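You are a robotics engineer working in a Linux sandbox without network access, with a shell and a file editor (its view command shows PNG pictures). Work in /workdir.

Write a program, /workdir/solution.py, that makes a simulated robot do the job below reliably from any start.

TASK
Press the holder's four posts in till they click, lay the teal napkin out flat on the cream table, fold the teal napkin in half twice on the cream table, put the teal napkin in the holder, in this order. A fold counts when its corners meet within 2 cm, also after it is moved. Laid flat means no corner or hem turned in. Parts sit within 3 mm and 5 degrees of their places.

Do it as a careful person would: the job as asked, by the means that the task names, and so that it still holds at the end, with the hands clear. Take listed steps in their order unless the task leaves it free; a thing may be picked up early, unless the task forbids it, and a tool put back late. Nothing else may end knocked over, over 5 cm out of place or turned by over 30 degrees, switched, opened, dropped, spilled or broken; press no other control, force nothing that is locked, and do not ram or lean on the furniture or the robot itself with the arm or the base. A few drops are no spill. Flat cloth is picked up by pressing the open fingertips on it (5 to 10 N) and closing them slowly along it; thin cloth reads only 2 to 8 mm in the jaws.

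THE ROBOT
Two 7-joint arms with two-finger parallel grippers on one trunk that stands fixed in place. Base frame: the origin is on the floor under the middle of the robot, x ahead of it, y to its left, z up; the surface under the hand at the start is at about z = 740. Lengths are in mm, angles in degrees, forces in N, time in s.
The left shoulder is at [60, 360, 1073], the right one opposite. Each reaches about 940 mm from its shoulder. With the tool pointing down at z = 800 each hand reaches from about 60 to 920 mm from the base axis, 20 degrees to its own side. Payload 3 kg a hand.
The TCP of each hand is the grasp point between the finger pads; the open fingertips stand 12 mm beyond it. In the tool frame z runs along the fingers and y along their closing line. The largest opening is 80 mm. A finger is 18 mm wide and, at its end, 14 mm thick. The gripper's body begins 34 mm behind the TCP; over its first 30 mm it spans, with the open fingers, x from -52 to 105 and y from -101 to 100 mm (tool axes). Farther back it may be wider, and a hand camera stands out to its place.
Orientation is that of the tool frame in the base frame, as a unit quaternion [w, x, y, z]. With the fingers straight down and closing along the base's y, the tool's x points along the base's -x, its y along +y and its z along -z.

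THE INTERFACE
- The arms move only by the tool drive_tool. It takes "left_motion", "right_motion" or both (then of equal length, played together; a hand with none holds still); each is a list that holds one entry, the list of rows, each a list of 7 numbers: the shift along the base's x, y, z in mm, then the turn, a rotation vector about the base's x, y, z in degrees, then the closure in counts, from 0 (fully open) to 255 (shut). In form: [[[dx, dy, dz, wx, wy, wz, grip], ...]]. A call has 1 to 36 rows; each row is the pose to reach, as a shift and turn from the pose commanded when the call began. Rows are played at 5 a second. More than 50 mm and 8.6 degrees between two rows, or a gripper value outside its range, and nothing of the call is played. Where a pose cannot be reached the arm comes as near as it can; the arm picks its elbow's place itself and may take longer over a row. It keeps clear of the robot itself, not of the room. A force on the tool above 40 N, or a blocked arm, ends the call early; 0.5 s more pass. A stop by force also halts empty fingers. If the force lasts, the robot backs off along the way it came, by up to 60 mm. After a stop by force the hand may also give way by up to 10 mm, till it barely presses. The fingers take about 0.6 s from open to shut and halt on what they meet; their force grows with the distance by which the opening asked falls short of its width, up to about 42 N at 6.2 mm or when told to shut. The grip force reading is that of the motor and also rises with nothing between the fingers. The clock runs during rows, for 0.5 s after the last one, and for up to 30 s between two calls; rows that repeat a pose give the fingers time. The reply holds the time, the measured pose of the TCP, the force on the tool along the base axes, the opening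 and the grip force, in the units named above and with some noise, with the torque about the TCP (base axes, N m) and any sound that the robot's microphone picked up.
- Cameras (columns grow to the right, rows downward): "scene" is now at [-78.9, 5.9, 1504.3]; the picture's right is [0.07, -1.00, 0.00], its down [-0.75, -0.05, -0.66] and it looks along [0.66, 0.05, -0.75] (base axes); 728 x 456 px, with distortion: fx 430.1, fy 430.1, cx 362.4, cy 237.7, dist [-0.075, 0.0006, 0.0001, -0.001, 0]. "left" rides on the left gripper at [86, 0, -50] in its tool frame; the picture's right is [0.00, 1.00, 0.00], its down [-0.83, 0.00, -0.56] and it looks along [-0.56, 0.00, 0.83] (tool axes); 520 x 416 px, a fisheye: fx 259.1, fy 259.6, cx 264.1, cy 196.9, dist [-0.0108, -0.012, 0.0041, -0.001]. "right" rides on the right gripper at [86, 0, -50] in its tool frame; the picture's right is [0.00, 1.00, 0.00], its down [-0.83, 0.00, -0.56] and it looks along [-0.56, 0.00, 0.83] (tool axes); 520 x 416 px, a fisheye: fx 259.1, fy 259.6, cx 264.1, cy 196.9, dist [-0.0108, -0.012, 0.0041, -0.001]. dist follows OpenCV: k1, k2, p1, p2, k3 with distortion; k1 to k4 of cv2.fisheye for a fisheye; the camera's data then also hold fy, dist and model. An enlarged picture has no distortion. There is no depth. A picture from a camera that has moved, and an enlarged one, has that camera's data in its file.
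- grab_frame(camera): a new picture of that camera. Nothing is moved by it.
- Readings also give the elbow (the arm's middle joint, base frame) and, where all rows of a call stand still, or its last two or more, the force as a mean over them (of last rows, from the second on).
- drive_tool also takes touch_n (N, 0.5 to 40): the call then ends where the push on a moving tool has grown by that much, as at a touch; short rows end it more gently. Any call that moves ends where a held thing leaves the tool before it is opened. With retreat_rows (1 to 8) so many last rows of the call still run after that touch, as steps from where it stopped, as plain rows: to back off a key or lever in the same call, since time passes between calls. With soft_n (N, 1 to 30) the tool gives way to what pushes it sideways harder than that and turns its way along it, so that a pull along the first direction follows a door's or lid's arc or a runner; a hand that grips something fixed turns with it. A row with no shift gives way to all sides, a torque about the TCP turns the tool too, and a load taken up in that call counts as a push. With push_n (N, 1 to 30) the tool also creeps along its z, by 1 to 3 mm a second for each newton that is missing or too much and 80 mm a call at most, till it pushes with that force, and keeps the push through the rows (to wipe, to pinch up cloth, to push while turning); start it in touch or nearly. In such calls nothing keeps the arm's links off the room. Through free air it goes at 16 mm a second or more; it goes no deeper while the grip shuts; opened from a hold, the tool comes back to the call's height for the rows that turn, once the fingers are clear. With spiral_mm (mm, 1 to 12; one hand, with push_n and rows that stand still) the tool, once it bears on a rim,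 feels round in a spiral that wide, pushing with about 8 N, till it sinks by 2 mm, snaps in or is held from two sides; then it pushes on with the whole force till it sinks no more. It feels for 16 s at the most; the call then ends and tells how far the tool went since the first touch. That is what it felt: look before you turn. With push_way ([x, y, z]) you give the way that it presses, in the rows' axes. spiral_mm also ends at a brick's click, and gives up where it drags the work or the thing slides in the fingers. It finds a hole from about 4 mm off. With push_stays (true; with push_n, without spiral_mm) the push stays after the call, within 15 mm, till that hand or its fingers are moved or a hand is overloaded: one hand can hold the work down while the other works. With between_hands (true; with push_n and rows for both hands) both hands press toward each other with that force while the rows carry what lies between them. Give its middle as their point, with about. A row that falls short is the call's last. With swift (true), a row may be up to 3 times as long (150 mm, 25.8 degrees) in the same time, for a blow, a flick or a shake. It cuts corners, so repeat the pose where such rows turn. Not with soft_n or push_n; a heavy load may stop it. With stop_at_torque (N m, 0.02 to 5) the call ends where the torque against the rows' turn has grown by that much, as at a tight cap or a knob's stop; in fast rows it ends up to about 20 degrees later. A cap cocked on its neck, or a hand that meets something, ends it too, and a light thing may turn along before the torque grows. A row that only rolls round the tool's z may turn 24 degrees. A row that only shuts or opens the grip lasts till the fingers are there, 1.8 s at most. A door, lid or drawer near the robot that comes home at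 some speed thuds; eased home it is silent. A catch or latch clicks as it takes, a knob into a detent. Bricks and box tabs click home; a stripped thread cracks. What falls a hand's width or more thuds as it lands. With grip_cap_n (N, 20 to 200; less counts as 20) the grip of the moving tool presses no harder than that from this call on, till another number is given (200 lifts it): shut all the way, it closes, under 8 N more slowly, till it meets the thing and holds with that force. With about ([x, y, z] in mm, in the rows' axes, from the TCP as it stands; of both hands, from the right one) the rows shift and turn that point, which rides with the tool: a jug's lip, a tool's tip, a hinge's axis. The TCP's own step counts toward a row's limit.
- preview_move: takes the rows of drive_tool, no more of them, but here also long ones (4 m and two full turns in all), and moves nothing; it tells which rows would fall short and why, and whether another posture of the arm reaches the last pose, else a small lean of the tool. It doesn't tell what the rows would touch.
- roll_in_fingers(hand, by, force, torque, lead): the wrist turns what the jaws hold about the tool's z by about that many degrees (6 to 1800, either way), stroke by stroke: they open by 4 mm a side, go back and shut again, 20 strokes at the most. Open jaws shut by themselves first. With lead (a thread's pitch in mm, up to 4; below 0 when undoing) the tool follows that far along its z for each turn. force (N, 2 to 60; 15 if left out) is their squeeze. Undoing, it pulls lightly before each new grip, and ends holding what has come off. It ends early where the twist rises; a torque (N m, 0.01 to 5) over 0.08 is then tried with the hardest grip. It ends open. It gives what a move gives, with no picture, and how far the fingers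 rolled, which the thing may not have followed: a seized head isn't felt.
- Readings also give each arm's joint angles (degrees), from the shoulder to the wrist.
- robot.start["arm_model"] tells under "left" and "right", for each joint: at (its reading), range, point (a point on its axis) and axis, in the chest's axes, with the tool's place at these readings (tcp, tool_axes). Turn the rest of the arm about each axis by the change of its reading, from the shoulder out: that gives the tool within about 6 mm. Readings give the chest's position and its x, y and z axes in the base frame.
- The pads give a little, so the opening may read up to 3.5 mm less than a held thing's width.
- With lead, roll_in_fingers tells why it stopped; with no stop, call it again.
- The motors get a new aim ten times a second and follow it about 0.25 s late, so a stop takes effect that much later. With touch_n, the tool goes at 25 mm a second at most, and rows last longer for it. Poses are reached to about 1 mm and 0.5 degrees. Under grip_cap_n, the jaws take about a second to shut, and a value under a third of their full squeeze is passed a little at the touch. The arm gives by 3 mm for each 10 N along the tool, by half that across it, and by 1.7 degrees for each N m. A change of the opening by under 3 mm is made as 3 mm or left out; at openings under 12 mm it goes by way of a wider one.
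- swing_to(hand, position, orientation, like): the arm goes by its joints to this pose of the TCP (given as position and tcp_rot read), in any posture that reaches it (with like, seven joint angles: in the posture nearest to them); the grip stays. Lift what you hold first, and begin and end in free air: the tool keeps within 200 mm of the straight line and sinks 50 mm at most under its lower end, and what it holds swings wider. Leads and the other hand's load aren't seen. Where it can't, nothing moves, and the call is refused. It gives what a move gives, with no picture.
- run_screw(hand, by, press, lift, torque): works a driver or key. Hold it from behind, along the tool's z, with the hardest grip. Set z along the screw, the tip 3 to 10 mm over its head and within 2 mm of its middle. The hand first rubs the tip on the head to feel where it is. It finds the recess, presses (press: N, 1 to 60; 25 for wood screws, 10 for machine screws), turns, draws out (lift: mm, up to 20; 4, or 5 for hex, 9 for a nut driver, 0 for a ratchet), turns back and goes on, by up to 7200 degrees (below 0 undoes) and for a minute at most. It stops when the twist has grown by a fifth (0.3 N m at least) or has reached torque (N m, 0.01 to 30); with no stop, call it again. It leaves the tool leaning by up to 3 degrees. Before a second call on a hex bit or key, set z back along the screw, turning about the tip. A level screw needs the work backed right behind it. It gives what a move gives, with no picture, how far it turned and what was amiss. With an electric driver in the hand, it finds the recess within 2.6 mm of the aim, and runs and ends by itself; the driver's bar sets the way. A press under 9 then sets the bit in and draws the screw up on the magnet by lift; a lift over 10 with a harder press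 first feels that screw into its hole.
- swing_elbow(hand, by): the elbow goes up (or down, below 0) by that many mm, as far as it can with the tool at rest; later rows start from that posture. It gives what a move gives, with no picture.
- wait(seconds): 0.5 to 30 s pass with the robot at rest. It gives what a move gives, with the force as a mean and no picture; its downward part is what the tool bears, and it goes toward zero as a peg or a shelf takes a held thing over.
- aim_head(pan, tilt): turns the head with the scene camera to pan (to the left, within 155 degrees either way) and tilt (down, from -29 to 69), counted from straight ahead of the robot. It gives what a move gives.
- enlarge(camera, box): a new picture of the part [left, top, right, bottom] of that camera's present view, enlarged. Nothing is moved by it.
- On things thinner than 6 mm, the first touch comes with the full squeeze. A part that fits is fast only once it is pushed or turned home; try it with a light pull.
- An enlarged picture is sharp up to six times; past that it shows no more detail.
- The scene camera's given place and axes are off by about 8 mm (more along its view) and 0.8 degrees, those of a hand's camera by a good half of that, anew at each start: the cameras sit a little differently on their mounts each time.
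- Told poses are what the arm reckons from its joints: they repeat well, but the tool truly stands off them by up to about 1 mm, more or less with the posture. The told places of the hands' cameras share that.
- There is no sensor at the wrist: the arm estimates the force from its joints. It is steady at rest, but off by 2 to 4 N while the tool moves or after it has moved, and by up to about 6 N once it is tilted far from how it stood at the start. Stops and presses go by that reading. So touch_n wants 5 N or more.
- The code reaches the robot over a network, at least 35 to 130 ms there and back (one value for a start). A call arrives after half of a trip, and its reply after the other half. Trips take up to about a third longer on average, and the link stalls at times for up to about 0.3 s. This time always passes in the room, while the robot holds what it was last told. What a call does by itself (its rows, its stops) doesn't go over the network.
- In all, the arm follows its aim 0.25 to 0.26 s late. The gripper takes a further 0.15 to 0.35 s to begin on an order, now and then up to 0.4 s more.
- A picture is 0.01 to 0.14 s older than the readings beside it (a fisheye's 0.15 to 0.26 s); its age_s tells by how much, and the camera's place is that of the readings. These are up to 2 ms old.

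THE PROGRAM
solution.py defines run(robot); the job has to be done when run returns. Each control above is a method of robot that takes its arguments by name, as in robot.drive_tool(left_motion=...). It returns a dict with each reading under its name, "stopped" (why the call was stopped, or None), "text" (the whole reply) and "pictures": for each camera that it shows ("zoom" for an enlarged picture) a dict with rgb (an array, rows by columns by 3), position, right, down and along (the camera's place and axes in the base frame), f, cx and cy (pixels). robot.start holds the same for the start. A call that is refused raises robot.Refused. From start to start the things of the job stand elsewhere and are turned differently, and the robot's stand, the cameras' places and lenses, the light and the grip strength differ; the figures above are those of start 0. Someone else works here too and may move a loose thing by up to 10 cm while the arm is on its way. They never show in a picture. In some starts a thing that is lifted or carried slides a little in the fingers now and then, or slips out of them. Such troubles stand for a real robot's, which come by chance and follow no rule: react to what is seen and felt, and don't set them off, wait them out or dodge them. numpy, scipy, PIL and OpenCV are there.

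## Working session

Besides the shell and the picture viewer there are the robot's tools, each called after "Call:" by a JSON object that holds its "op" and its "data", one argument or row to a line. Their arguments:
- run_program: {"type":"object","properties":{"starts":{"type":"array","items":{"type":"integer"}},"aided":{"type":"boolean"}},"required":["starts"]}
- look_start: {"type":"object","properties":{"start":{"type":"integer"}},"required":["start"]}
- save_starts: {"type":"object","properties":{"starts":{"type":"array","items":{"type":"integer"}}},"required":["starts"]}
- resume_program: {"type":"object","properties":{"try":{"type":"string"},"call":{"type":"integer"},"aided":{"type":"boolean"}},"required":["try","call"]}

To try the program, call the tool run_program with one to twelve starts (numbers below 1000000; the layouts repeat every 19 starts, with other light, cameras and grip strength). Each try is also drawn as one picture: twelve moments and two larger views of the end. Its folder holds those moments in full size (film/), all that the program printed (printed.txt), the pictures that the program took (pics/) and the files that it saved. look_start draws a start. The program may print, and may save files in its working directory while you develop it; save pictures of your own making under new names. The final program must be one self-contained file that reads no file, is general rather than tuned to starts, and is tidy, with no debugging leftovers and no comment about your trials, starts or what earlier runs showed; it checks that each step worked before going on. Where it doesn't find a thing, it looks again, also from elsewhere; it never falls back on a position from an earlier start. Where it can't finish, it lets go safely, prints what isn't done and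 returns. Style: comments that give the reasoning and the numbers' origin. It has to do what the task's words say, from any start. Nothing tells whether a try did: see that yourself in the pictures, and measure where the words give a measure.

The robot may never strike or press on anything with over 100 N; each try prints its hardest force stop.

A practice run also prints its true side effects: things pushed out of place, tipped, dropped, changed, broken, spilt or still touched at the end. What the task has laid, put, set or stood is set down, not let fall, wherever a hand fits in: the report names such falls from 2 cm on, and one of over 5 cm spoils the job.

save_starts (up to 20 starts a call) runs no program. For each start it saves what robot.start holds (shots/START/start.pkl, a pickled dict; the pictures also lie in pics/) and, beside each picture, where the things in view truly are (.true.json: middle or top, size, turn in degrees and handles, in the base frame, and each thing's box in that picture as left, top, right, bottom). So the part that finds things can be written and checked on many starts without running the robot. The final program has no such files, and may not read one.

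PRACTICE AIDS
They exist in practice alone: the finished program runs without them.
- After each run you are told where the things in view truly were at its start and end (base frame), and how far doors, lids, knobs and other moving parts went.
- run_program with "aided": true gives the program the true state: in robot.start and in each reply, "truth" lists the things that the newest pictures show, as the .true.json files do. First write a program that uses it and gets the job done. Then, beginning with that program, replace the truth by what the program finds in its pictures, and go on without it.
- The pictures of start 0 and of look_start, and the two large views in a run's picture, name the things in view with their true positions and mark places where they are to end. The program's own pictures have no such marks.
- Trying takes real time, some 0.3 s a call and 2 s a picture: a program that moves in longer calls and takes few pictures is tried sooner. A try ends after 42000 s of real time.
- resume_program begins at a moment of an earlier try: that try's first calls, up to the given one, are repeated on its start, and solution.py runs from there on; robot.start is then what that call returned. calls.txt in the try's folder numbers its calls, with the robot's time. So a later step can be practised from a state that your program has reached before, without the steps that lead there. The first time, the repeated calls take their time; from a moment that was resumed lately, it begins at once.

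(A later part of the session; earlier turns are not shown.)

```bash
cd /workdir; cat src/f_cloth.py
```

```text
# ---- Handling cloth ----

PINCH_JAWS = 44.0           # narrower jaws raise no ridge in a cloth this stiff
PINCH_PUSH = 7.0            # the task gives 5 to 10 N
HEM_INSET, HEM_FOOT = 4.0, 11.0     # a hem is held so far in from it, with so much beyond the outer finger
FULL_JAWS = 14.0            # one layer reads about 1.8 in the jaws, a ridge of several up to 12
ARM_GAP = 185.0             # arms that come closer dodge each other, the left elbow toward the wall
TOUCH_Z = TABLE_Z + TIP     # the TCP with the fingertips on the table
OVER_POSTS = 835.0          # the TCP with the fingertips 10 mm over a post
# A brush, as (way out from a corner's tip, fingertips over the table): high enough to turn a
# standing flap of 16 mm over by its tip, and then down on that flap.
BRUSH = ((-40, 6), (-12, 9), (12, 9), (12, 1))
SLOPE = 7.0                 # a hem that comes down from 30 mm goes out by so much, or its slack would stay as a ridge
LOOSE_JAWS = 18.0           # a standing crease then only leans on one finger
GLIDE_GAP, GLIDE_JAWS, GLIDE_PUSH = 240.0, 60.0, 5.0    # four fingertips in a row then span most of the napkin


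class Pinch:
    """Where open jaws come down on the cloth, and the angle across which they close; if `free`, others will do.

    The hand shifts by `sweep` as they close; at half the jaws' width one finger stands still and the other rakes.
    A pinch that has to be exact names the `corner` (place, way inward, way along) by which it is set.
    Of its `tilts`, those near `tilt` are the best. The wrist should keep its `bend`: nearly straight,
    the arm misjudges its push.
    """

    def __init__(self, place, angle, jaws=PINCH_JAWS, sweep=(0.0, 0.0), free=False, corner=None,
                 tilts=(0, 6, -6, 12, -15, 22, -28), tilt=0, push=PINCH_PUSH, bend=24.0):
        self.place, self.angle, self.jaws, self.free, self.tilt = np.array(place), angle, jaws, free, tilt
        self.sweep, self.corner, self.tilts, self.push, self.bend = np.array(sweep), corner, tilts, push, bend


def hem_pinch(corner, inward, along):
    """Rakes a single corner along its hem, so that no more than a short foot is left beyond the fingers."""
    return Pinch(corner + HEM_INSET * inward + (PINCH_JAWS / 2 + HEM_FOOT) * along, angle_of(inward),
                 sweep=PINCH_JAWS / 2 * along, corner=(corner, inward, along))


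def crease_pinches(rim, ahead):
    """Both hands' pinches on the line across the strip from that place on its hems; they lean apart to stand so close.

    Both layers buckle: the right fingers press on the first crease, and the left ones with their outer edges on the
    lower half's bare margin. From wider jaws the ridge comes flat-topped and falls over to one side.
    """
    return {hand: Pinch(rim - depth * left_of(ahead), angle_of(ahead) + 90, 47.0, tilts=tilts, tilt=tilts[0], push=9.0, bend=15.0)
            for hand, depth, tilts in (("left", 9, (18, 15, 11)), ("right", 168, (9, 12, 6, 2)))}


def arm_gap(poses):
    """The least distance between the middles of two arms, from above the hands to the elbows."""
    def line(hand, pose):
        wrist, z = wrist_of(hand, pose), pose.rot[:, 2]
        joints = np.array([pose.p - 150 * z, pose.p - WRIST_BACK * z, wrist, elbow_of(hand, wrist)])
        return np.linspace(joints[:-1], joints[1:], 12).reshape(-1, 3)

    return spatial.distance.cdist(*itertools.starmap(line, poses.items())).min() if len(poses) == 2 else np.inf


class Hold:
    """The hands that hold the cloth, moving as one body. Its angle is square to the line between them;
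    a single hand turns and leans with its arm."""

    def __init__(self, poses):
        places = [poses[hand].p[:2] for hand in HANDS if hand in poses]
        self.middle, self.gap = np.mean(places, 0), dist(places[0], places[-1])
        self.angle = wrap(angle_of(places[0] - places[-1]) - 90) if self.gap else bearing(*poses, self.middle)
        self.yaws = {hand: pose.yaw - self.angle for hand, pose in poses.items()}
        # Hands that stand close keep their lean along that line, which holds their wrists apart.
        self.splays = {hand: pose.lean @ heading(self.angle + 90) if 0 < self.gap < 220 else 0.0 for hand, pose in poses.items()}

    def poses(self, middle, z, angle=0.0, prefer=0.0):
        """The hands' poses there, leaning along that angle as nearly as preferred as their reach allows; or None."""
        angle = angle if self.gap else bearing(*self.yaws, middle)
        ahead = heading(angle)
        places = {hand: middle + SIDE[hand] * self.gap / 2 * left_of(ahead) for hand in self.yaws}
        # Where a wrist runs out of turn, it twists the cloth a little.
        yaws = {hand: np.clip(np.clip(yaw + angle, *(bearing(hand, places[hand]) + 0.99 * np.array(ROLL_RANGE[hand]))),
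                              yaw + angle - 20, yaw + angle + 20) for hand, yaw in self.yaws.items()}
        # The right hand may lean back some more, to keep its wrist off the left forearm.
        for lean, duck in itertools.product((0, 8, -8, 16, -16, 24, -24, 32, -32, 40, -40, 48, 56),
                                            (0, 8, 16, 24) if self.gap and angle < -20 else (0,)):
            poses = {hand: Pose(at(places[hand], z), yaws[hand],
                                (prefer + lean - duck * (hand == "right")) * ahead + self.splays[hand] * left_of(ahead))
                     for hand in places}
            if all(reaches(hand, pose) for hand, pose in poses.items()) and arm_gap(poses) >= ARM_GAP:
                return poses
        return None

    def lift_way(self, middle, z, angle=0.0):
        """Up by 200 mm at the most, and on in an even turn to that place."""
        low = min(z, TOUCH_Z + 200)
        return [self.poses(self.middle + t * (middle - self.middle), low + t * (z - low),
                           self.angle + t * (angle - self.angle)) for t in np.linspace(0, 1, 5)]


def shifted(poses, shifts):
    """The hands' poses, each shifted level. Hands that stand close keep their gap, or the arms would dodge each other."""
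    hold = Hold(poses)
    if 0 < hold.gap < 175:
        line = left_of(heading(hold.angle))
        mean = np.mean([shift @ line for shift in shifts.values()])
        shifts = {hand: shift + (mean - shift @ line) * line for hand, shift in shifts.items()}
    return {hand: pose.moved(at(shifts[hand], 0)) for hand, pose in poses.items()}


class Hands:
    """Pinches, carries and lets go of the napkin."""

    def __init__(self, room):
        self.room, self.rig = room, room.rig
        self.pinches = {}
        self.raked = {}     # to which side of its heading each hand has raked: 1, -1, or 0 for a plain pinch

    # -- planning --

    @staticmethod
    def apart(poses):
        """Whether the hands' bodies keep 8 mm between them, and the arms as much as the robot wants."""
        if arm_gap(poses) < ARM_GAP:
            return False
        body = np.vstack([np.reshape(np.meshgrid(*map(np.linspace, low, high, (4, 9, 3))), (3, -1)).T
                          for low, high in HAND_BOXES])
        return all(np.linalg.norm(own - np.clip(own, low, high), axis=1).min() > 8
                   for own in ((one.p + body @ one.rot.T - other.p) @ other.rot
                               for one, other in itertools.permutations(poses.values(), 2))
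                   for low, high in HAND_BOXES)

    def passable(self, way):
        """Whether shut hands may stand at each of a list of {hand: pose}."""
        return all(way) and all(all(self.room.clear(hand, pose, 0.0) for hand, pose in poses.items()) and self.apart(poses)
                                for poses in way)

    def stances(self, hand, pinch):
        """(cost, pose) of the best ways in which a hand can make that pinch."""
        out = []
        for turn in np.arange(-360, 361, 22.5 if pinch.free else 180):
            yaw = wrap(pinch.angle, 180) + turn
            poses = (tilted(at(pinch.place, self.room.level_at(pinch.place) + dip(tilt)), yaw, tilt) for tilt in pinch.tilts)
            poses = (pose for pose in poses if self.room.clear(hand, pose, pinch.jaws)
                     and wrist_bend(hand, pose) > pinch.bend * (1.0 if pinch.free else 0.75))
            out += [(0.3 * abs(wrap(turn, 90)) + abs(pose.tilt - pinch.tilt) ** 1.1 + 0.1 * abs(yaw - bearing(hand, pinch.place))
                     + 20 * (wrist_bend(hand, pose) < pinch.bend), pose)
                    for pose in itertools.islice(poses, 1 if pinch.free else None)]
        return sorted(out, key=lambda option: option[0])[:7 if pinch.free else None]

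    def approach(self, poses):
        """The way to over those poses; the wrists do their turning while the hands are still far apart."""
        def between(hand, along, turned):
            start, end = self.rig.pose(hand), poses[hand].at_height(TRAVEL_Z + 30)
            turn = start.blend(end, turned)
            return Pose(start.blend(end, along).p, turn.yaw, turn.lean)

        return [{hand: between(hand, *shares) for hand in poses} for shares in ((0.3, 0.5), (0.6, 1), (1, 1))]

    def plan(self, pinches, route):
        """The best poses for {hand: pinch} from which `route` finds the hold a clear way; or None."""
        options = itertools.product(*(self.stances(hand, pinch) for hand, pinch in pinches.items()))
        previews = 0
        for option in sorted(options, key=lambda option: sum(cost for cost, _ in option)):
            poses = {hand: pose for hand, (_, pose) in zip(pinches, option)}
            way = self.apart(poses) and route(Hold(poses))
            if way and self.passable(way):
                if self.rig.can_follow(self.approach(poses) + [poses] + way):
                    return poses
                previews += 1
                if previews == 3:
                    break
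        return None

    # -- moving --

    def holds(self, hand):
        return EMPTY_JAWS < self.rig.width(hand) < FULL_JAWS

    def poses(self, hands=None):
        return {hand: self.rig.pose(hand) for hand in hands or self.pinches}

    def shift(self, by, hands=None, **options):
        return self.rig.go({hand: pose.moved(by) for hand, pose in self.poses(hands).items()}, **options)

    def untwist(self):
        """Rows twist the left arm bit by bit, which would send its elbow to the wall once the hand is drawn in."""
        if "left" in self.pinches and self.rig.now["left_joint angles"][2] < -8:
            self.room.untwist(9.0)

    def hover(self, pinches, poses):
        """Takes the open hands to over their poses; False if they didn't get there."""
        self.pinches = dict(pinches)
        jaws = max(pinch.jaws for pinch in pinches.values())
        way = self.approach(poses)
        self.rig.follow({h: [stop[h] for stop in way] + [pose.at_height(TRAVEL_Z)] for h, pose in poses.items()},
                        speed=225, opening=jaws, rest=1)
        self.untwist()
        return all(dist(self.rig.pose(h).p, pose.at_height(TRAVEL_Z).p) < 8 for h, pose in poses.items())

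    def descend(self, poses, jaws=None):
        """Comes down to those poses; from a post's height on by touch, since things may have been moved."""
        self.rig.go({h: pose.at_height(max(min(self.rig.pose(h).p[2], OVER_POSTS), pose.p[2] + 20)) for h, pose in poses.items()},
                    speed=150, opening=jaws)
        self.rig.go(poses, speed=40, touch_n=12)

    def press(self, force, hands):
        """Lets the hands creep down till they push with that force."""
        for _ in range(5):
            self.rig.play({h: [(self.rig.pose(h), self.rig.opening[h])] * 5 for h in hands}, push_n=force, push_way=STRAIGHT_DOWN)
            if min(self.rig.force(hand)[2] for hand in hands) > 0.7 * force:
                break

    def work_jaws(self, opening, shifts, push=0.0):
        """Takes the jaws evenly to an opening while each hand of {hand: shift} shifts level, with that push if any.

        A fingertip that moves on the bare table may judder, which reads as a push and ends the call; then it goes on.
        """
        starts, done = {hand: self.rig.opening[hand] for hand in shifts}, dict.fromkeys(shifts, 0.0)

        def row(hand, pose, t):
            return pose.moved(at((t - done[hand]) * shifts[hand], 0)), starts[hand] + t * (opening - starts[hand])

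        for _ in range(5):
            rows = max(2, math.ceil(10 * (1 - min(done.values()))))
            steps = {h: [row(h, pose, t) for t in [*np.linspace(done[h], 1, rows + 1)[1:], 1, 1]]
                     for h, pose in self.poses(shifts).items()}
            if not self.rig.play(steps, **(dict(push_n=push, push_way=STRAIGHT_DOWN) if push else {}))["stopped"]:
                break
            for hand in shifts:
                done[hand] = np.clip((self.rig.width(hand) - starts[hand]) / (opening - starts[hand]), 0, 1)
                self.rig.opening[hand] = self.rig.width(hand) if self.rig.width(hand) > 12 else opening
            if push:
                self.press(push, shifts)

    def pinch(self, poses, jaws=None):
        """From above, presses the fingers on the cloth, closes them and lifts a little; True if all hold."""
        pinches = {hand: self.pinches[hand] for hand in poses}
        self.raked.update({h: round(unit(pinches[h].sweep) @ heading(pose.yaw + 90)) for h, pose in poses.items()})
        self.descend({h: pose.moved(10 * UP) for h, pose in poses.items()}, jaws)
        l0 = [self.rig.pose(h).lean for h in poses]  # DEV
        push = max(pinch.push for pinch in pinches.values())
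        self.press(min(push, PINCH_PUSH), poses)
        off = [np.r_[self.rig.pose(h).p[2] - poses[h].p[2], self.rig.pose(h).lean - l] for h, l in zip(poses, l0)]; f = [self.rig.force(h)[2] for h in poses] + [self.rig.now["left_joint angles"][k] for k in (2, 5)]  # DEV
        if push > PINCH_PUSH:   # in two stages, since the hand creeps the faster the more is missing
            self.press(push, poses)
        self.work_jaws(0.0, {h: pinch.sweep for h, pinch in pinches.items()}, push)
        self.rig.go({h: Pose(self.rig.pose(h).p + 20 * UP, pose.yaw, pose.lean) for h, pose in poses.items()}, speed=60)
        log("  pinch", *poses.values(), "off", *off, "F", np.array(f), "w", [self.rig.width(h) for h in poses], "t", self.rig.now["time_s"])  # DEV
        return all(map(self.holds, poses))

    def unpinch(self, poses):
        """Undoes a pinch made at those poses: opening under a push draws the ridge flat again."""
        self.descend({h: pose.moved(at(self.pinches[h].sweep, 10)) for h, pose in poses.items()})
        self.press(GLIDE_PUSH, poses)
        self.work_jaws(max(pinch.jaws for pinch in self.pinches.values()) + 16, {h: -self.pinches[h].sweep for h in poses}, GLIDE_PUSH)
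        self.rise()

    def carry(self, way, speed, rest=1):
        """Takes the hands through a list of {hand: pose}; True if they get to its end and still hold.

        A call also ends early where a part of the cloth slips or an elbow has to dodge, so it goes on from there.
        """
        way = list(filter(None, way))
        for _ in range(4 if way else 0):
            way = [self.poses()] + way
            reply = self.rig.follow({h: [poses[h] for poses in way[1:]] for h in self.pinches}, speed, rest=rest)
            now = self.poses()
            if all(dist(now[h].p, way[-1][h].p) < 8 for h in now) or not all(map(self.holds, now)):
                if not all(map(self.holds, now)): log("  lost", now, [self.rig.width(h) for h in now])  # DEV
                return all(map(self.holds, now))
            log("  short", now, [l for l in reply["text"].splitlines() if "out of reach" in l])  # DEV
            leg = np.argmin([sum(dist(a[h].p, now[h].p) + dist(now[h].p, b[h].p) - dist(a[h].p, b[h].p) for h in now)
                             for a, b in zip(way, way[1:])])
            if "blocked" in str(reply["stopped"]) or max(np.linalg.norm(self.rig.force(hand)) for hand in now) > 25:
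                self.rig.go({h: pose.blend(way[leg][h], 40 / max(dist(pose.p, way[leg][h].p), 40)) for h, pose in now.items()})
                self.room.mind_elbow("left")
                break
            way = way[leg + 1:]
        return False

    def fling(self, way):
        """Comes to rest at the first of a list of {hand: pose} and goes through the others in one row each."""
        if not (all(way) and self.carry(way[:1], 150, rest=6)):
            return False
        rows = {hand: [pose] for hand, pose in self.poses().items()}
        for (hand, poses), (last, stop) in itertools.product(rows.items(), zip(way, way[1:])):
            turn = math.hypot(stop[hand].yaw - poses[-1].yaw, dist(stop[hand].lean, poses[-1].lean))
            turned = poses[-1].blend(stop[hand], 22 / max(turn, 22))       # a swift row may turn by 25 degrees
            poses.append(Pose(poses[-1].p + stop[hand].p - last[hand].p, turned.yaw, turned.lean))
        t = self.rig.now["time_s"]  # DEV
        self.rig.play({h: [(pose, self.rig.opening[h]) for pose in poses[1:]] for h, poses in rows.items()}, swift=True)
        log("  fling", round(self.rig.now["time_s"] - t, 1), Hold(way[0]).middle, [round(dist(self.rig.pose(h).p, way[-1][h].p)) for h in rows])  # DEV
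        return all(map(self.holds, rows))

    def draw_taut(self, most, ease):
        """Parts the hands slowly till the cloth pulls, and eases off, or till they are `most` apart."""
        hold = Hold(self.poses())

        def part(by, **options):
            way = at(left_of(heading(hold.angle)) * by / 2, 0)
            return self.rig.go({h: pose.moved(SIDE[h] * way) for h, pose in self.poses().items()}, **options)

        if len(self.pinches) == 2 and hold.gap < most and part(most - hold.gap, speed=14, touch_n=6)["stopped"]:
            f = [self.rig.force(h)[1] for h in HANDS]  # DEV
            part(-ease, speed=40)
            log("  taut", round(hold.gap), round(Hold(self.poses()).gap), np.array(f), np.array([self.rig.force(h)[1] for h in HANDS]))  # DEV

    def set_down(self):
        """Where a carry has ended early, one hand keeps the cloth and takes it down to the middle of the lane."""
        high = [h for h, pose in self.poses().items() if self.holds(h) and pose.p[2] > self.room.level_at(pose.p) + TIP + 40]
        if high:
            hand = max(high, key=HANDS.index)
            log("  set down", self.poses())  # DEV
            if self.pinches.pop(OTHER[hand], None):
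                self.rig.set_jaws([OTHER[hand]], PINCH_JAWS)
                self.room.park([OTHER[hand]])
            spot = np.array([self.room.table[0] - 20, self.room.lane])
            goal = self.room.pose_at(hand, at(within_reach(hand, spot, 730.0), OVER_POSTS))
            self.room.travel(hand, goal, TOUCH_Z + 250, speed=150)
            self.descend({hand: goal.at_height(self.room.level_at(goal.p) + TIP + 14)})

    def rise(self):
        self.shift(40 * UP, speed=70)
        self.rig.go({h: pose.at_height(max(pose.p[2], TRAVEL_Z + 55)) for h, pose in self.poses().items()})

    def let_go(self, way=-1):
        """Opens the jaws and rises. After a rake the finger that stood still does so again; with `way` 1, the other."""
        self.set_down()
        jaws = min(FULL_OPEN, 14 + max(pinch.jaws for pinch in self.pinches.values()))
        self.work_jaws(jaws, {h: way * self.raked[h] * jaws / 2 * heading(pose.yaw + 90) for h, pose in self.poses().items()})
        self.rise()

    def loosen(self):
        """Sets a laid fold's crease down and draws the rear fingers back from it."""
        self.shift(-4 * UP, speed=25)
        self.shift(at(-LOOSE_JAWS / 3 * heading(Hold(self.poses()).angle), 0), opening=LOOSE_JAWS, rest=8)

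    def tighten(self):
        """Takes that crease again; True if both hands hold."""
        self.shift(at(LOOSE_JAWS / 3 * heading(Hold(self.poses()).angle), 0), opening=0.0, rest=5)
        return all(map(self.holds, HANDS))

    def iron_out(self, out):
        """From 30 mm up, lays a hem down that faces `out`, and draws its corners out under the outer fingers.

        The hands come down inward, so the feet beyond the fingers trail and cannot tuck under.
        """
        line = left_of(heading(Hold(self.poses()).angle))
        self.rig.go({h: Pose(at(pose.p[:2] + SLOPE * out - SIDE[h] * 12 * line, TOUCH_Z + 6), pose.yaw, pose.lean)
                     for h, pose in self.poses().items()}, speed=40)
        self.press(4.0, HANDS)
        probe(self, "down")  # DEV
        jaws = PINCH_JAWS + HEM_FOOT + 3
        self.work_jaws(jaws, {h: SIDE[h] * (12 + jaws / 2) * line for h in HANDS}, 4.0)
        self.rise()

    def heap_aside(self, outline, avoid):
        """Lifts the napkin by a pinch near its middle, but off the places to avoid, and heaps it on open table."""
        spot = self.room.open_spot(130.0)

        def route(hold):
            return [hold.poses(place, TOUCH_Z + z) for place, z in
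                    ((hold.middle, 150), (hold.middle, 350), (spot - [50, 0], 350), (spot, 150), (spot + [40, 0], 25))]

        places = [place for place in Chart(outline.middle, 120.0, 20.0).grid(0)[..., :2].reshape(-1, 2)
                  if outline.depth(place) > 20 and all(dist(place, other) > 45 for other in avoid)]
        for place, hand in itertools.product(sorted(places, key=lambda place: dist(place, outline.middle)), HANDS):
            pinches = {hand: Pinch(place, 0, 56.0, free=True)}
            poses = self.plan(pinches, route)
            if poses:
                if self.hover(pinches, poses) and self.pinch(poses):
                    self.carry(route(Hold(self.poses())), 120)
                return self.let_go()

    def glide_way(self, stops):
        """The list of {hand: pose} as the middle between the hands goes through those (x, y, angle); or None."""
        stops, ways = np.vstack([np.linspace(a, b, 4) for a, b in zip(stops, stops[1:])]), []
        for hand in HANDS:
            options = ([tilted(at(placed((0, SIDE[hand] * GLIDE_GAP / 2), stop), TABLE_Z + dip(tilt)), stop[2], tilt) for stop in stops]
                       for tilt in (0, -8, 8, -16, 16, -24, -30))
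            ways.append(next((way for way in options if all(
                self.room.clear(hand, pose, GLIDE_JAWS) and wrist_bend(hand, pose) > 22 for pose in way)), []))
        return [dict(zip(HANDS, poses)) for poses in zip(*ways)] or None

    def glide(self, way):
        """From just above, presses the open fingers on the lying cloth and slides it along that way; this leaves no crease."""
        self.rig.go({hand: pose.moved(40 * UP) for hand, pose in way[0].items()}, speed=150)
        self.descend({hand: pose.moved(10 * UP) for hand, pose in way[0].items()})
        self.press(GLIDE_PUSH, HANDS)
        self.rig.follow({hand: [poses[hand].at_height(pose.p[2]) for poses in way[1:]] for hand, pose in self.poses().items()},
                        speed=55, rest=2, push_n=GLIDE_PUSH, push_way=STRAIGHT_DOWN)
        log("  glide", *self.poses().values(), [round(dist(self.rig.pose(h).p, way[-1][h].p)) for h in HANDS], *(self.rig.force(h) for h in HANDS))  # DEV
        self.shift(40 * UP, speed=100)

    def stroke(self, place, out):
        """(hand, pose to look from, poses of a brush outward over a corner); or None.

        The camera stands over the cloth, since from outside a flap that stands up would look like the point.
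        """
        strokes = []
        for hand, tilt, turn in itertools.product(HANDS, (0, 12, -15, 22, -28), range(-180, 181, 15)):
            yaw = bearing(hand, place) + turn
            cost = abs(tilt) + 0.05 * abs(turn) - 10 * SIDE[hand] * out[1] - 60 * min(heading(yaw) @ out, 0.3)
            strokes.append((cost, hand, yaw, tilt))
        for _, hand, yaw, tilt in sorted(strokes):
            way = [tilted(at(place + step * out, TABLE_Z + dip(tilt) + gap), yaw, tilt) for step, gap in BRUSH]
            lookout = tilted(at(place - 70 * out + (50 - 2.8 * tilt) * heading(yaw), TRAVEL_Z), yaw, tilt)
            if (all(self.room.clear(hand, pose, 0.0) for pose in (way[0], way[-1], lookout))
                    and all(reaches(hand, pose.at_height(TRAVEL_Z + 55)) for pose in (way[0], lookout))):
                return hand, lookout, way
        return None

    def brush(self, hand, way):
        """Makes that stroke with shut fingers, and rests on the corner, since a crease gives slowly."""
        self.descend({hand: way[0]}, 0.0)
        self.rig.follow({hand: way[1:]}, speed=25, rest=8, touch_n=12)
        self.shift(25 * UP, [hand], speed=80)
```

```bash
cd /workdir; cat src/zdev.py; cat src/z50.py; cat src/h_main.py; sed -n 228,262p src/g_napkin.py
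```

```text
SAVED=[]
def nap(rig):
    t=rig.now.get('truth') or []; t=t['things'] if isinstance(t,dict) else t
    return next((x for x in t if x['name']=='teal napkin'),None)
def corners(rig):
    n=nap(rig); return None if n is None else np.array(n['own_corners'])
def keep(room,tag,v,camera='scene'):
    SAVED.append(dict(tag=tag,camera=camera,picture=dict(v.picture,rgb=cv2.imencode('.jpg',v.rgb,[cv2.IMWRITE_JPEG_QUALITY,95,cv2.IMWRITE_JPEG_SAMPLING_FACTOR,cv2.IMWRITE_JPEG_SAMPLING_FACTOR_444])[1]),t=room.rig.now['time_s'],mount=room.rig.mount[camera],cream=room.cream[camera],truth=nap(room.rig),table=room.table,holder=room.holder,block=room.block))
def dump_state(room):
    pickle.dump(dict(mount=room.rig.mount,cream=room.cream,table=room.table,holder=room.holder,block=room.block,home=room.home,lane=room.lane,seated=room.seated),open('state.pkl','wb'))
def restore(room):
    import base64
    s=pickle.loads(base64.b64decode(STATE)); room.rig.mount.update(s.pop('mount')); room.__dict__.update(s); dump_state(room)
def told(rig):
    n=nap(rig)
    if n is None: return ''
    C=np.array(n['own_corners']); d=lambda i,j: round(dist(C[i],C[j]))
    return f"| open {n['lies_open']} top {n['top_z']:.0f} hems {d(0,1)} {d(1,2)} {d(2,3)} {d(3,0)} diag {d(0,2)} {d(1,3)} z {C[:,2].astype(int)}"
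def centring(rig,poses,ahead,offset):
    C=corners(rig)
    if C is None: return ''
    C=C[:,:2]; s=C@ahead; lo,hi=C[s<s.mean()],C[s>=s.mean()]; a=left_of(ahead); out=[]
    for h,p in poses.items():
        f=lambda S: np.interp(p.p[:2]@a,*zip(*sorted((c@a,c@ahead) for c in S))) if np.ptp(S@a)>100 else (S@ahead).mean()
        out.append(round(float(p.p[:2]@ahead-(f(lo)+f(hi))/2),1))
    return out,'border ok' if (C[0]-C.mean(0))@offset>0 else 'BORDER WRONG'
HOLDERS=np.array([[604, -82], [653, -169], [452, -187], [489, -148], [570, -197], [602, -277], [557, -118], [490, -12], [662, -166], [627, -216], [660, -147], [669, -214], [530, -87], [694, -195], [519, -75], [468, -175], [546, -122], [789, -148], [729, -228]])
def K(room): return int(np.argmin(np.linalg.norm(HOLDERS-room.home[:2],axis=1)))
def corner_truth(rig,view,place):
    C=corners(rig)
    if C is None: return ''
    k=int(np.argmin(np.linalg.norm(C[:,:2]-place,axis=1))); out=unit(C[k,:2]-C[:,:2].mean(0))
    return f"c{k} out {(C[k,:2]-place)@out:.0f} z {C[k,2]-740:.0f}"
def near_truth(rig,place,ahead,across):
    C=corners(rig)
    if C is None: return ''
    return [(k,round((c[:2]-place)@ahead),round((c[:2]-place)@across)) for k,c in enumerate(C) if dist(c[:2],place)<45 and c[2]<770]
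def probe(H,tag):
    rig=H.rig
    if 'truth' not in rig.now: return
    for h in H.pinches: keep(H.room,tag,rig.look(h),h)
    C=corners(rig)
    if C is None: return
    hold=Hold(H.poses()); h=next(iter(H.pinches)); a=hold.angle if hold.gap else wrap(rig.pose(h).yaw,180); F=np.array([at(heading(a),0),at(heading(a+90),0),UP])
    log('  @'+tag,round(hold.gap),[rig.width(h) for h in H.pinches],[(F@(c-rig.pose(h).p)).round().astype(int).tolist() for c in C])
def gaps(rig,tag,ahead):
    rig.look('scene'); C=corners(rig)
    if C is None: return
    F=np.array([at(ahead,0),at(left_of(ahead),0),UP]); base=C[np.argmin(C[:,2])]
    log('  #'+tag,'max',round(max(dist(a,b) for a in C for b in C)),[(F@(c-base)).round().astype(int).tolist() for c in C])
def top_view(n,outline,tag):
    room=n.room; h='right'; yaw=bearing(h,outline.box[:2])
    room.travel(h,Pose(at(outline.box[:2]-10*heading(yaw),1000),yaw,-12*heading(yaw)) if dist(outline.box[:2],SHOULDER[h][:2])<650 else Pose(at(outline.box[:2]-20*heading(yaw),1000),yaw),rest=1)
    keep(room,'top_'+tag,room.look(h),h); room.park()
def corner_views(n):
    room=n.room; rig=n.rig; C=corners(rig)
    for h,p in n.hands.poses().items(): pass
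    hold=Hold(n.hands.poses()); rig.go({h:p.at_height(TRAVEL_Z).moved(at(40*heading(hold.angle),0)) for h,p in n.hands.poses().items()},rest=2)
    for h in HANDS: keep(room,'f1corner',room.look(h),h)
def rimpic(n,tag,rim,ahead):
    keep(n.room,tag,n.room.look('left'),'left'); SAVED[-1]['rim']=(rim,ahead); C=corners(n.rig)
    log('##'+tag,((C[:,:2]-rim)@np.array([ahead,left_of(ahead)]).T).round().astype(int).tolist(),n.rig.force('right').round(1),n.rig.pose('right').p.round(1),'t',n.rig.now['time_s'])
def pull_test(n,o,trials):
    H=n.hands; rig=n.rig
    ahead,line=heading(o.box[2]),heading(o.box[2]+90); rim=o.box[:2]+o.width/2*line
    pinches=crease_pinches(rim,ahead); poses=H.plan(pinches,lambda hold: hold.lift_way(np.array([490,n.room.lane]),TOUCH_Z+200))
    views,shifts=n.sight(o,pinches,poses)
    across=-find_edge(views['left'],n.room.cream['left'],rim,-line)*line; rim=rim+across
    poses=shifted(poses,{h:across for h in HANDS}); rimpic(n,'rim0',rim,ahead)
    for push,d in trials:
        start=poses['right'].moved(at(d*line,0))
        rig.go({'left':poses['left'].moved(at(d*line,0)).at_height(TRAVEL_Z-40),'right':start.at_height(TRAVEL_Z-40)})
        H.descend({'right':start.moved(10*UP)}); H.press(push,['right']); rimpic(n,'rim_p%d'%push,rim,ahead)
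        H.shift(at(-d*line,0),['right'],speed=15,rest=2,push_n=push,push_way=STRAIGHT_DOWN); rimpic(n,'rim_d%d'%d,rim,ahead)
        H.shift(40*UP,['right'],speed=80,rest=2); rimpic(n,'rim_up',rim,ahead)
    return poses,rim,ahead
def way_of(hold,marks,origin,angle,z0):
    return [hold.poses(placed((s,y),(*origin,angle)),z0+z,angle,lean) for s,y,z,lean in marks]
def lay_test(n,tag,marks,origin,angle,z0,swift=0,speed=90,high=245):
    H=n.hands; hold=Hold(H.poses())
    way=way_of(hold,marks,origin,angle,z0); up=hold.poses(hold.middle-130*heading(hold.angle),HOLDER_Z+TIP+245,hold.angle)
    over=way_of(hold,[(*marks[0][:2],max(high,marks[0][2]),marks[0][3])],origin,angle,z0)
    log('  passable',[bool(w) and H.passable([w]) for w in over+way])
    if not H.passable(over+way): return
    H.carry([up]+over+way[:1],130,rest=4); probe(H,'hang')
    if swift: H.fling(way[:swift+1])
    H.carry(way[swift+1:],speed); probe(H,'down_'+tag)
END=((-68,0,53,-40),(-43,0,33,-29),(-20,0,15,-18),(0,0,10,-6))
T0=((-235,0,200,-40),(-235,0,170,-40),(-135,0,110,-40))+END
T1=((-250,0,195,-40),(-175,0,180,-40),(-110,0,115,-40))+END
H0=((-70,10,245,-40),(-84,10,170,-40),(14,6,110,-40),(48,4,48,-40),(62,3,27,-29),(72,3,13,-18),(80,3,13,-12))
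H1=((-70,10,245,-40),(-92,12,176,-40),(-60,10,158,-40),(-15,6,110,-40),(45,4,48,-40),(64,3,27,-29),(78,3,13,-18),(94,3,13,-12))
H2=((-125,30,245,-40),(-125,30,200,-40),(-45,14,150,-40),(5,8,95,-40),(45,4,48,-40),(64,3,27,-29),(78,3,13,-18),(92,3,13,-12))
H3=((-100,20,245,-40),(-100,20,225,-40),(-35,12,195,-40),(5,8,100,-40),(45,4,48,-40),(64,3,27,-29),(78,3,13,-18),(92,3,13,-12))
def lay_tests(n,names):
    for k in names.split():
        marks=globals()[k]
        if k[0]=='T': lay_test(n,k,marks,np.array([620.,n.room.lane-5]),0.,TOUCH_Z,2*(k=='T1'),high=200)
        else: lay_test(n,k,marks,n.room.holder[:2],wrap(n.room.holder[2],90),HOLDER_Z+TIP,0)
def bared(n,patch):
    H=n.hands; H.shift(25*UP,['left'],speed=100,rest=1); view=n.room.look('left')
    lb=teal_in(view,n.room.cream['left'],patch).mean(); keep(n.room,'behind',view,'left'); SAVED[-1]['patch']=patch; log('  left behind',round(lb,2),n.rig.width('left')); return lb<0.2
def left_first(n,poses,rim,ahead,deeper=0,back=8,mode='push'):
    H=n.hands; rig=n.rig; line=left_of(ahead); patch=level_grid(rim,-line,ahead,(28,48),(-8,8)); P=poses['left']
    H.pinch({'left':P.moved(at(-deeper*line,0))}); keep(n.room,'held',n.room.look('left'),'left')
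    if not bared(n,patch):
        Q=P.moved(at(-(deeper+back)*line,0))
        rig.go({'left':Q.moved(20*UP)},speed=60); rig.go({'left':Q.moved(5*UP)},speed=40)
        if mode=='push': H.press(3,['left']); H.work_jaws(56,{'left':np.zeros(2)},3.0)
        else: H.work_jaws(47,{'left':np.zeros(2)})
        H.shift(25*UP,['left'],speed=100); keep(n.room,'held',n.room.look('left'),'left')
        rig.go({'left':P.at_height(TRAVEL_Z)},opening=47,rest=1); rimpic(n,'rim_back',rim,ahead)
        e=find_edge(n.room.look('left'),n.room.cream['left'],rim,-line); log('  edge',e)
        P=P.moved(at(-(e or 0)*line,0))
        H.pinch({'left':P},47); keep(n.room,'held',n.room.look('left'),'left')
        if not bared(n,patch): return False
    rig.go({'left':P.moved(4*UP)},speed=80)
    H.pinch({'right':poses['right']}); rig.go({h:p.moved(20*UP) for h,p in dict(poses,left=P).items()},speed=60); probe(H,'held')
    return True
FIN=((45,4,48,-40),(64,3,27,-29),(76,3,13,-18),(86,3,13,-12))
H2=((-125,30,245,-40),(-125,30,200,-40),(-45,14,150,-40),(5,8,95,-40))+FIN
H4=((-150,36,245,-40),(-150,36,180,-40),(-85,22,140,-40),(-30,12,95,-40),(15,6,62,-40))+FIN
H5=((-150,36,245,-40),(-150,36,180,-40),(-85,22,140,-40),(-30,12,95,-40),(20,6,70,-40),(62,4,60,-40),(70,3,27,-29),(78,3,13,-18),(86,3,13,-12))
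H6=((-150,36,245,-40),(-150,36,180,-40),(-85,22,140,-40),(-45,14,85,-40),(-15,8,48,-40),(15,4,27,-29),(45,3,13,-18),(86,3,13,-12))
def mpinch(n,depths=(5,164),tilts=(3,9),jaws=47,push=12,mode='pos',first=True,bow=0,hands=HANDS):
    H=n.hands; rig=n.rig; rig.look('scene'); C=corners(rig)[:,:2]
    a=heading(30); s=C@a; rear,front=C[s<s.mean()].mean(0),C[s>s.mean()].mean(0); a=unit(front-rear); line=left_of(a); ang=angle_of(a); rim=(rear+front)/2
    def PP(rim):
        pin={h:Pinch(rim-d*line,ang+90,jaws,push=push) for h,d in zip(HANDS,depths) if h in hands}
        return pin,{h:tilted(at(pin[h].place,TABLE_Z+dip(t)),ang-90*SIDE[h],t) for h,t in zip(HANDS,tilts) if h in hands}
    pin,P=PP(rim)
    if first: H.hover(pin,P)
    else: rig.go({h:p.at_height(TRAVEL_Z) for h,p in P.items()},opening=jaws,rest=2)
    v=rig.look('left'); e=find_edge(v,n.room.cream['left'],rim,-line); pin,P=PP(rim-e*line); H.pinches=pin; H.raked={h:0 for h in HANDS}
    rig.go({h:p.moved(30*UP) for h,p in P.items()},speed=200); rig.go({h:p.moved(8*UP) for h,p in P.items()},speed=60); H.press(min(push,7.0),hands)
    if push>7: H.press(push,hands)
    if mode=='pos': rig.set_jaws(hands,0.0,rows=7)
    else: H.work_jaws(0.0,{h:np.zeros(2) for h in hands},push)
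    rig.go({h:Pose(rig.pose(h).p+20*UP,p.yaw,p.lean) for h,p in P.items()},speed=60); log('edge',e); return line
def margin(n,by=16):
    H=n.hands; line=mpinch(n,depths=(5,164),push=5,hands=['left'])
    H.shift(at(-by*line,0),speed=40); H.shift(-17*UP,speed=60); H.work_jaws(56,{'left':np.zeros(2)},3.0); H.shift(25*UP,speed=100); H.rise()
# ---- The job ----

def press_posts(room):
    if not (room.survey() or room.survey()):
        raise Trouble("the holder's holes could not be made out")
    Posts(room).run()
    log("posts done", room.rig.now["time_s"])  # DEV


def stow_napkin(room):
    Napkin(room).run()


def tidy_up(room):
    """Slides the holder back to where it stood, and takes the hands clear."""
    if room.home is not None and not (room.slide_holder(room.home) or room.holder_at(room.home, 40.0, 25.0)):
        raise Trouble("it would not slide there")
    room.park()


def attempt(room, step, undone):
    """True if the step gets done; else it tells what is left undone, and the hands let go."""
    try:
        step(room)
        return True
    except (Trouble, room.rig.robot.Refused) as trouble:
        print(f"Not done: {undone} ({trouble}).")
        log("TROUBLE", trouble)  # DEV
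        room.let_go()
        return False


def run(robot):
    room = Room(robot)
    if attempt(room, press_posts, "pressing all four posts in, and the napkin's steps"):
        attempt(room, stow_napkin, "folding the napkin and putting it in the holder")
    attempt(room, tidy_up, "putting the holder back in its place")
    n = Napkin(room); o = n.see("end", HOLDER_Z + 6); gaps(room.rig, "end", heading(0)); log(" end", n.is_loaded(o), room.holder, room.home)  # DEV
        worth += np.interp(abs(wrap(a.along - b.along, outline.girth)), (400, 480), (0, -5))
        # A true corner's hems run off at 135 degrees to its way out.
        return worth + sum(np.interp(tip.out @ way, (-0.96, -0.86, -0.5, -0.2), (-2, 1.5, 1.5, 0))
                           for tip, way in ((a, line), (b, -line)) if tip.true)

    def tip_pinch(self, tip):
        """A corner buckles best along a hem. A blunt tip may be a corner that is turned in; the pinch keeps behind that."""
        depth = 38 if tip.true else np.interp(tip.opening, (100, 115), (38, 48))
        return Pinch(tip.place - depth * tip.out, angle_of(tip.out) + 45, free=True)

    def moves(self, outline):
        """(worth, grip, pinches, way along x) of the ways to take the napkin up and lay it down more open.

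        An edge is drawn the way it faces, so the cloth doesn't turn over in the fingers.
        """
        moves = [(self.tip_worth(tip) - dist(tip.place, SHOULDER[hand][:2]) / 300, "tip", {hand: self.tip_pinch(tip)}, -1)
                 for tip in outline.tips for hand in HANDS]
        for left, right in itertools.permutations(outline.tips, 2):
            span, angle = dist(left.place, right.place), wrap(angle_of(left.place - right.place) - 90)
            pinches = {"left": self.tip_pinch(left), "right": self.tip_pinch(right)}
            # The arms need more room when one hand is behind the other, and most with the right one ahead.
            if (not -60 < angle < 100 or dist(*(pinch.place for pinch in pinches.values()))
                    < np.interp(angle, (-60, -30, 35, 60), (260, 165, 165, 210))):
                continue
            worth = self.pair_worth(outline, left, right) - abs(angle) / 50
            way = 1 if ((left.place + right.place) / 2 - outline.middle) @ heading(angle) > 0 else -1
            whole = outline.wholeness(left.place, right.place) if 315 < span < 390 else 0.0
            moves.append((worth + 4 * whole, "tips", pinches, way))
            if whole > 0.5 and all(tip.opening < 122 for tip in (left, right)):
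                rakes = {hand: hem_pinch(tip.place, -way * heading(angle), -SIDE[hand] * heading(angle + 90))
                         for hand, tip in zip(HANDS, (left, right))}
                moves.append((worth + 3 + 8 * whole, "hem", rakes, way))

        def rank(move):     # a pinch that has left the cloth where it was is not worth making again and again
            repeats = sum(hand in move[2] and dist(place, move[2][hand].place) < 12 for hand, place in self.tried[-12:])
```

```bash
cd /workdir; for r in runs/153_*; do echo $r; grep -E "#fold_first|left behind|@down 1[56]|@hang 1[56]|#loaded" $r/log.txt | cut -c1-130; done | head -120
```

```text
runs/153_start84
  #fold_first max 383 [[6, -11, 1], [0, 0, 0], [-377, 3, 3], [-369, -4, 2]]
  left behind 0.0
  @down 158 [3.2, 1.8] [[-147, 13, -21], [-142, 7, -21], [-171, 10, -19], [-162, 2, -18]]
  @hang 159 [2.8, 1.8] [[-3, 2, -180], [-3, 15, -178], [-23, 11, -180], [-18, 3, -168]]
  @down 158 [2.8, 1.8] [[-144, 7, -22], [-142, 12, -24], [-173, 12, -20], [-164, 6, -20]]
  #loaded max 32 [[-2, -4, 1], [0, 0, 0], [-31, 0, 3], [-22, -6, 2]]
runs/153_start85
  #fold_first max 378 [[2, -5, 5], [0, 0, 0], [378, 2, 0], [376, -9, 2]]
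  left behind 0.0
  @down 159 [3.4, 1.7] [[-168, 4, -13], [-173, 8, -21], [-164, 17, -21], [-164, 2, -21]]
  @hang 159 [3.4, 1.7] [[-35, 12, -174], [-27, 17, -180], [-18, 24, -182], [-18, 4, -183]]
  @down 160 [3.4, 1.7] [[-173, 8, -18], [-173, 11, -24], [-168, 26, -24], [-149, 13, -24]]
  #loaded max 25 [[2, -2, 6], [0, 0, 0], [4, 14, 0], [25, 3, 0]]
  #fold_first max 375 [[-375, 2, 2], [-368, -31, 1], [-17, -2, 3], [0, 0, 0]]
  left behind 0.06
  @down 160 [2.7, 1.9] [[-173, 9, -20], [-164, -1, -15], [-152, 7, -20], [-174, 2, -20]]
  @hang 160 [2.7, 1.7] [[-32, 13, -178], [-27, 10, -157], [-14, 15, -167], [-6, 14, -180]]
  @down 160 [2.7, 1.7] [[-167, 10, -17], [-154, 7, -12], [-136, 20, -23], [-143, 4, -24]]
runs/153_start86
  #fold_first max 375 [[371, -16, 2], [1, -11, 9], [0, 0, 0], [375, -2, 0]]
  left behind 0.01
  @down 158 [4.6, 1.9] [[-160, 5, -21], [-166, 1, -10], [-176, 8, -21], [-175, 2, -21]]
  @hang 159 [3.4, 2.7] [[-29, 5, -168], [-43, -1, -164], [-37, 8, -178], [-35, 5, -176]]
  @down 157 [3.4, 2.7] [[-144, 15, -24], [-164, 5, -14], [-172, 13, -24], [-167, 12, -24]]
  #loaded max 28 [[0, 0, 0], [-19, -11, 10], [-28, -4, 0], [-22, -4, 0]]
runs/153_start87
  #fold_first max 376 [[1, -12, 1], [0, 0, 0], [376, 0, 0], [375, -9, 2]]
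  left behind 0.03
  @down 158 [3.4, 2.1] [[-164, 3, -19], [-170, 10, -21], [-169, 12, -21], [-164, 3, -22]]
  @hang 159 [3.1, 2.1] [[-25, -1, -173], [-25, 9, -177], [-14, 16, -178], [-13, -6, -182]]
  @down 158 [3.1, 2.1] [[-168, 6, -22], [-167, 15, -24], [-165, 23, -24], [-152, 8, -25]]
  #loaded max 20 [[-16, -2, 3], [-16, 7, 1], [-13, 15, 1], [0, 0, 0]]
runs/153_start88
  #fold_first max 376 [[0, 0, 0], [376, -3, 0], [341, -40, 1], [7, -7, 1]]
  left behind 0.0
  @down 159 [2.2, 1.6] [[-164, 12, -22], [-150, 8, -12], [-123, -7, -12], [-163, 8, -10]]
  @hang 160 [3.2, 2.0] [[-40, 0, -181], [-35, 9, -150], [-27, -8, -162], [-37, 6, -164]]
  @down 158 [3.2, 2.0] [[-172, 10, -24], [-128, 24, -21], [-141, 13, -22], [-161, 10, -23]]
  #loaded max 45 [[0, 0, 0], [42, 15, 4], [31, 4, 2], [10, 1, 1]]
  #fold_first max 378 [[-3, -11, 1], [-369, -12, 10], [-378, 2, 3], [0, 0, 0]]
  left behind 0.71
runs/153_start89
  #fold_first max 378 [[0, 0, 0], [378, 0, 0], [374, 1, 0], [2, -7, 1]]
  left behind 0.63
runs/153_start90
  #fold_first max 377 [[0, 0, 0], [377, -4, 0], [374, -19, 1], [3, -8, 1]]
  left behind 0.88
  left behind 0.47
  #fold_first max 376 [[0, 0, 0], [375, -5, 0], [375, -20, 1], [3, -15, 1]]
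  left behind 0.0
  @down 159 [4.7, 1.8] [[-176, 7, -21], [-160, -15, -22], [-159, 3, -21], [-167, 0, -16]]
  @hang 159 [3.2, 1.8] [[-24, -1, -184], [-15, 1, -180], [-17, 4, -179], [-27, -5, -171]]
  @down 159 [3.2, 1.8] [[-178, 6, -24], [-170, 8, -24], [-157, 10, -24], [-172, 0, -21]]
  #loaded max 20 [[0, 0, 0], [6, 2, 0], [19, 5, 0], [8, -4, 3]]
runs/153_start91
  #fold_first max 376 [[0, 0, 0], [374, -3, 0], [368, -12, 1], [-1, -24, 8]]
  left behind 0.75
runs/153_start92
  #fold_first max 375 [[0, 0, 0], [17, -20, 1], [375, -16, 1], [375, 3, 4]]
  left behind 0.0
  @down 160 [2.5, 2.0] [[-173, 14, -20], [-151, -6, -19], [-155, 14, -21], [-167, 15, -21]]
  @hang 160 [3.0, 2.0] [[-43, 12, -175], [-31, -3, -156], [-25, 18, -165], [-24, 21, -177]]
  @down 160 [3.0, 2.0] [[-166, 23, -24], [-146, 1, -23], [-133, 33, -25], [-163, 28, -25]]
  #loaded max 35 [[-33, -12, 1], [-11, -33, 2], [0, 0, 0], [-30, -7, 0]]
runs/153_start93
  #fold_first max 381 [[0, 0, 0], [-376, 4, 0], [-370, -3, 1], [4, -11, 1]]
  left behind 0.0
  @down 160 [3.6, 2.6] [[-165, 2, -21], [-168, 7, -20], [-160, 5, -18], [-159, 2, -21]]
  @hang 160 [2.3, 2.3] [[-19, 5, -180], [-27, 8, -178], [-28, 9, -170], [-16, 1, -178]]
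  @down 161 [2.0, 2.3] [[-159, 6, -24], [-170, 6, -24], [-168, 0, -23], [-149, 7, -24]]
  #loaded max 20 [[0, 0, 0], [-10, 0, 0], [-8, -7, 1], [10, 1, 0]]
runs/153_start94
  #fold_first max 376 [[0, 0, 0], [-5, -25, 1], [-367, -23, 1], [-376, -3, 0]]
  left behind 0.0
  @down 157 [2.6, 1.9] [[-174, -7, -21], [-168, -39, -21], [-148, 11, -21], [-171, 9, -21]]
  @hang 157 [1.9, 1.9] [[-26, -3, -188], [20, -56, -195], [-30, 2, -164], [-27, 5, -179]]
  @down 159 [1.9, 1.9] [[-175, 0, -23], [-158, -40, -24], [-163, 1, -21], [-176, 4, -22]]
  #loaded max 48 [[-17, 40, 1], [0, 0, 0], [-5, 42, 2], [-18, 44, 2]]
  #fold_first max 376 [[-376, 5, 2], [-376, -12, 5], [0, -14, 2], [0, 0, 0]]
  left behind 0.0
  @down 160 [3.5, 1.9] [[-171, 9, -17], [-166, -5, -15], [-167, -1, -21], [-171, 2, -20]]
  @hang 160 [5.4, 1.9] [[-7, 8, -184], [-22, -5, -174], [-5, -5, -182], [-8, -4, -184]]
  @down 160 [3.2, 1.9] [[-175, 12, -23], [-168, -2, -19], [-150, 8, -24], [-169, 2, -24]]
runs/153_start95
  #fold_first max 377 [[373, -13, 2], [3, -2, 1], [0, 0, 0], [377, 3, 0]]
  left behind 0.96
  left behind 0.96
  left behind 0.9
```

```bash
cd /workdir; mkdir -p bak/c21; cp src/*.py bak/c21/; cd src; PYTHONPATH=/tmp python3 - <<'E'
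from ed import F
f=F('f_cloth.py')
f.rep("SLOPE = 7.0                 # a hem that comes down from 30 mm goes out by so much, or its slack would stay as a ridge\n","")
f.between("    def iron_out(self, out):","    def heap_aside(",'''    def iron_out(self):
        """From 30 mm up, lays a hem down and draws its corners out under the outer fingers.

        The hands come down inward, so the feet beyond the fingers trail and cannot tuck under.
        They pause where the pinched ridge is just drawn flat, since a crease gives slowly.
        """
        line, inward, flat, clear = left_of(heading(Hold(self.poses()).angle)), 14.0, PINCH_JAWS - 6, PINCH_JAWS + HEM_FOOT + 2
        self.rig.follow({h: [pose.at_height(TOUCH_Z + 18), pose.moved(at(-SIDE[h] * inward * line, 0)).at_height(TOUCH_Z + 4)]
                         for h, pose in self.poses().items()}, speed=40)
        self.press(4.0, HANDS)
        probe(self, "down")  # DEV
        self.work_jaws(flat, {h: SIDE[h] * (inward + flat / 2) * line for h in HANDS}, 4.0)
        self.press(4.0, HANDS)
        self.work_jaws(clear, {h: SIDE[h] * (clear - flat) / 2 * line for h in HANDS}, 4.0)
        self.rise()

''').save()
g=F('g_napkin.py')
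g.rep("hands.iron_out(ahead)","hands.iron_out()").rep("hands.iron_out(-ahead)","hands.iron_out()").rep("foot + SLOPE","foot")
g.rep("MARGIN = 9.0 ","MARGIN = 11.0")
g.rep("        foot += np.random.default_rng(int(self.rig.now['time_s'] * 10)).choice([-2, 0, 2]); log(' foot', foot)  # DEV\n","")
g.save()
E
grep -n "def heap_aside" -B3 f_cloth.py | head; cat /tmp/ed.py; grep -n "def follow" -A32 a_core.py; grep -n "def go" -A8 a_core.py
```

```text
351-        self.work_jaws(clear, {h: SIDE[h] * (clear - flat) / 2 * line for h in HANDS}, 4.0)
352-        self.rise()
353-
354:    def heap_aside(self, outline, avoid):
class F:
    def __init__(s,p): s.p='/workdir/src/'+p; s.s=open(s.p).read()
    def rep(s,a,b):
        assert s.s.count(a)==1,(s.s.count(a),a); s.s=s.s.replace(a,b); return s
    def between(s,a,b,new):
        i=s.s.index(a); j=s.s.index(b,i) if b else len(s.s); s.s=s.s[:i]+new+s.s[j:]; return s
    def save(s): open(s.p,'w').write(s.s)
323:    def follow(self, ways, speed=200.0, opening=None, rest=0, **options):
324-        """Takes the hands through {hand: [poses]} together, starting and ending gently."""
325-        ways = {h: [self.pose(h)] + list(w) for h, w in ways.items()}
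326-        legs = len(next(iter(ways.values()))) - 1
327-        # Each leg's length in rows: five rows a second, at most 45 mm and 7.5 degrees a row.
328-        spans = [max(max(dist(w[i].p, w[i + 1].p) / min(speed / 5, 45.0),
329-                         math.hypot(w[i + 1].yaw - w[i].yaw, dist(w[i].lean, w[i + 1].lean)) / 7.0, 1e-3)
330-                     for w in ways.values()) for i in range(legs)]
331-        marks = np.r_[0.0, np.cumsum(spans)]
332-        count = math.ceil(marks[-1]) + (1 if marks[-1] > 1.5 else 0)
333-        steps = np.ones(count)
334-        steps[[0, -1]] = 0.5
335-        times = np.interp(np.cumsum(steps) / steps.sum() * marks[-1], marks, np.arange(legs + 1))
336-        rows = {}
337-        for hand, way in ways.items():
338-            gap = self.opening[hand] if opening is None else opening
339-            poses = [way[min(int(t), legs - 1)].blend(way[min(int(t), legs - 1) + 1], t - min(int(t), legs - 1))
340-                     for t in times]
341-            rows[hand] = [(pose, gap) for pose in poses + poses[-1:] * rest]
342-        return self.play(rows, **options)
343-
344-    def go(self, goals, **options):
345-        return self.follow({h: [pose] for h, pose in goals.items()}, **options)
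346-
347-    def set_jaws(self, hands, opening, rows=1, rest=2, **options):
348-        """Takes the jaws to that opening in so many rows, with the hands at rest."""
349-        return self.play({h: [(self.pose(h), w) for w in [*np.linspace(self.opening[h], opening, rows + 1)[1:]] + [opening] * rest]
350-                          for h in hands}, **options)
351-
352-    def swing(self, hand, pose, joints):
353-        """Goes to a pose by the joints, to the posture nearest to those angles; by rows if that is refused."""
354-        x, y, z, w = map(float, Rotation.from_matrix(pose.rot).as_quat())
355-        try:
344:    def go(self, goals, **options):
345-        return self.follow({h: [pose] for h, pose in goals.items()}, **options)
346-
347-    def set_jaws(self, hands, opening, rows=1, rest=2, **options):
348-        """Takes the jaws to that opening in so many rows, with the hands at rest."""
349-        return self.play({h: [(self.pose(h), w) for w in [*np.linspace(self.opening[h], opening, rows + 1)[1:]] + [opening] * rest]
350-                          for h in hands}, **options)
351-
352-    def swing(self, hand, pose, joints):
```

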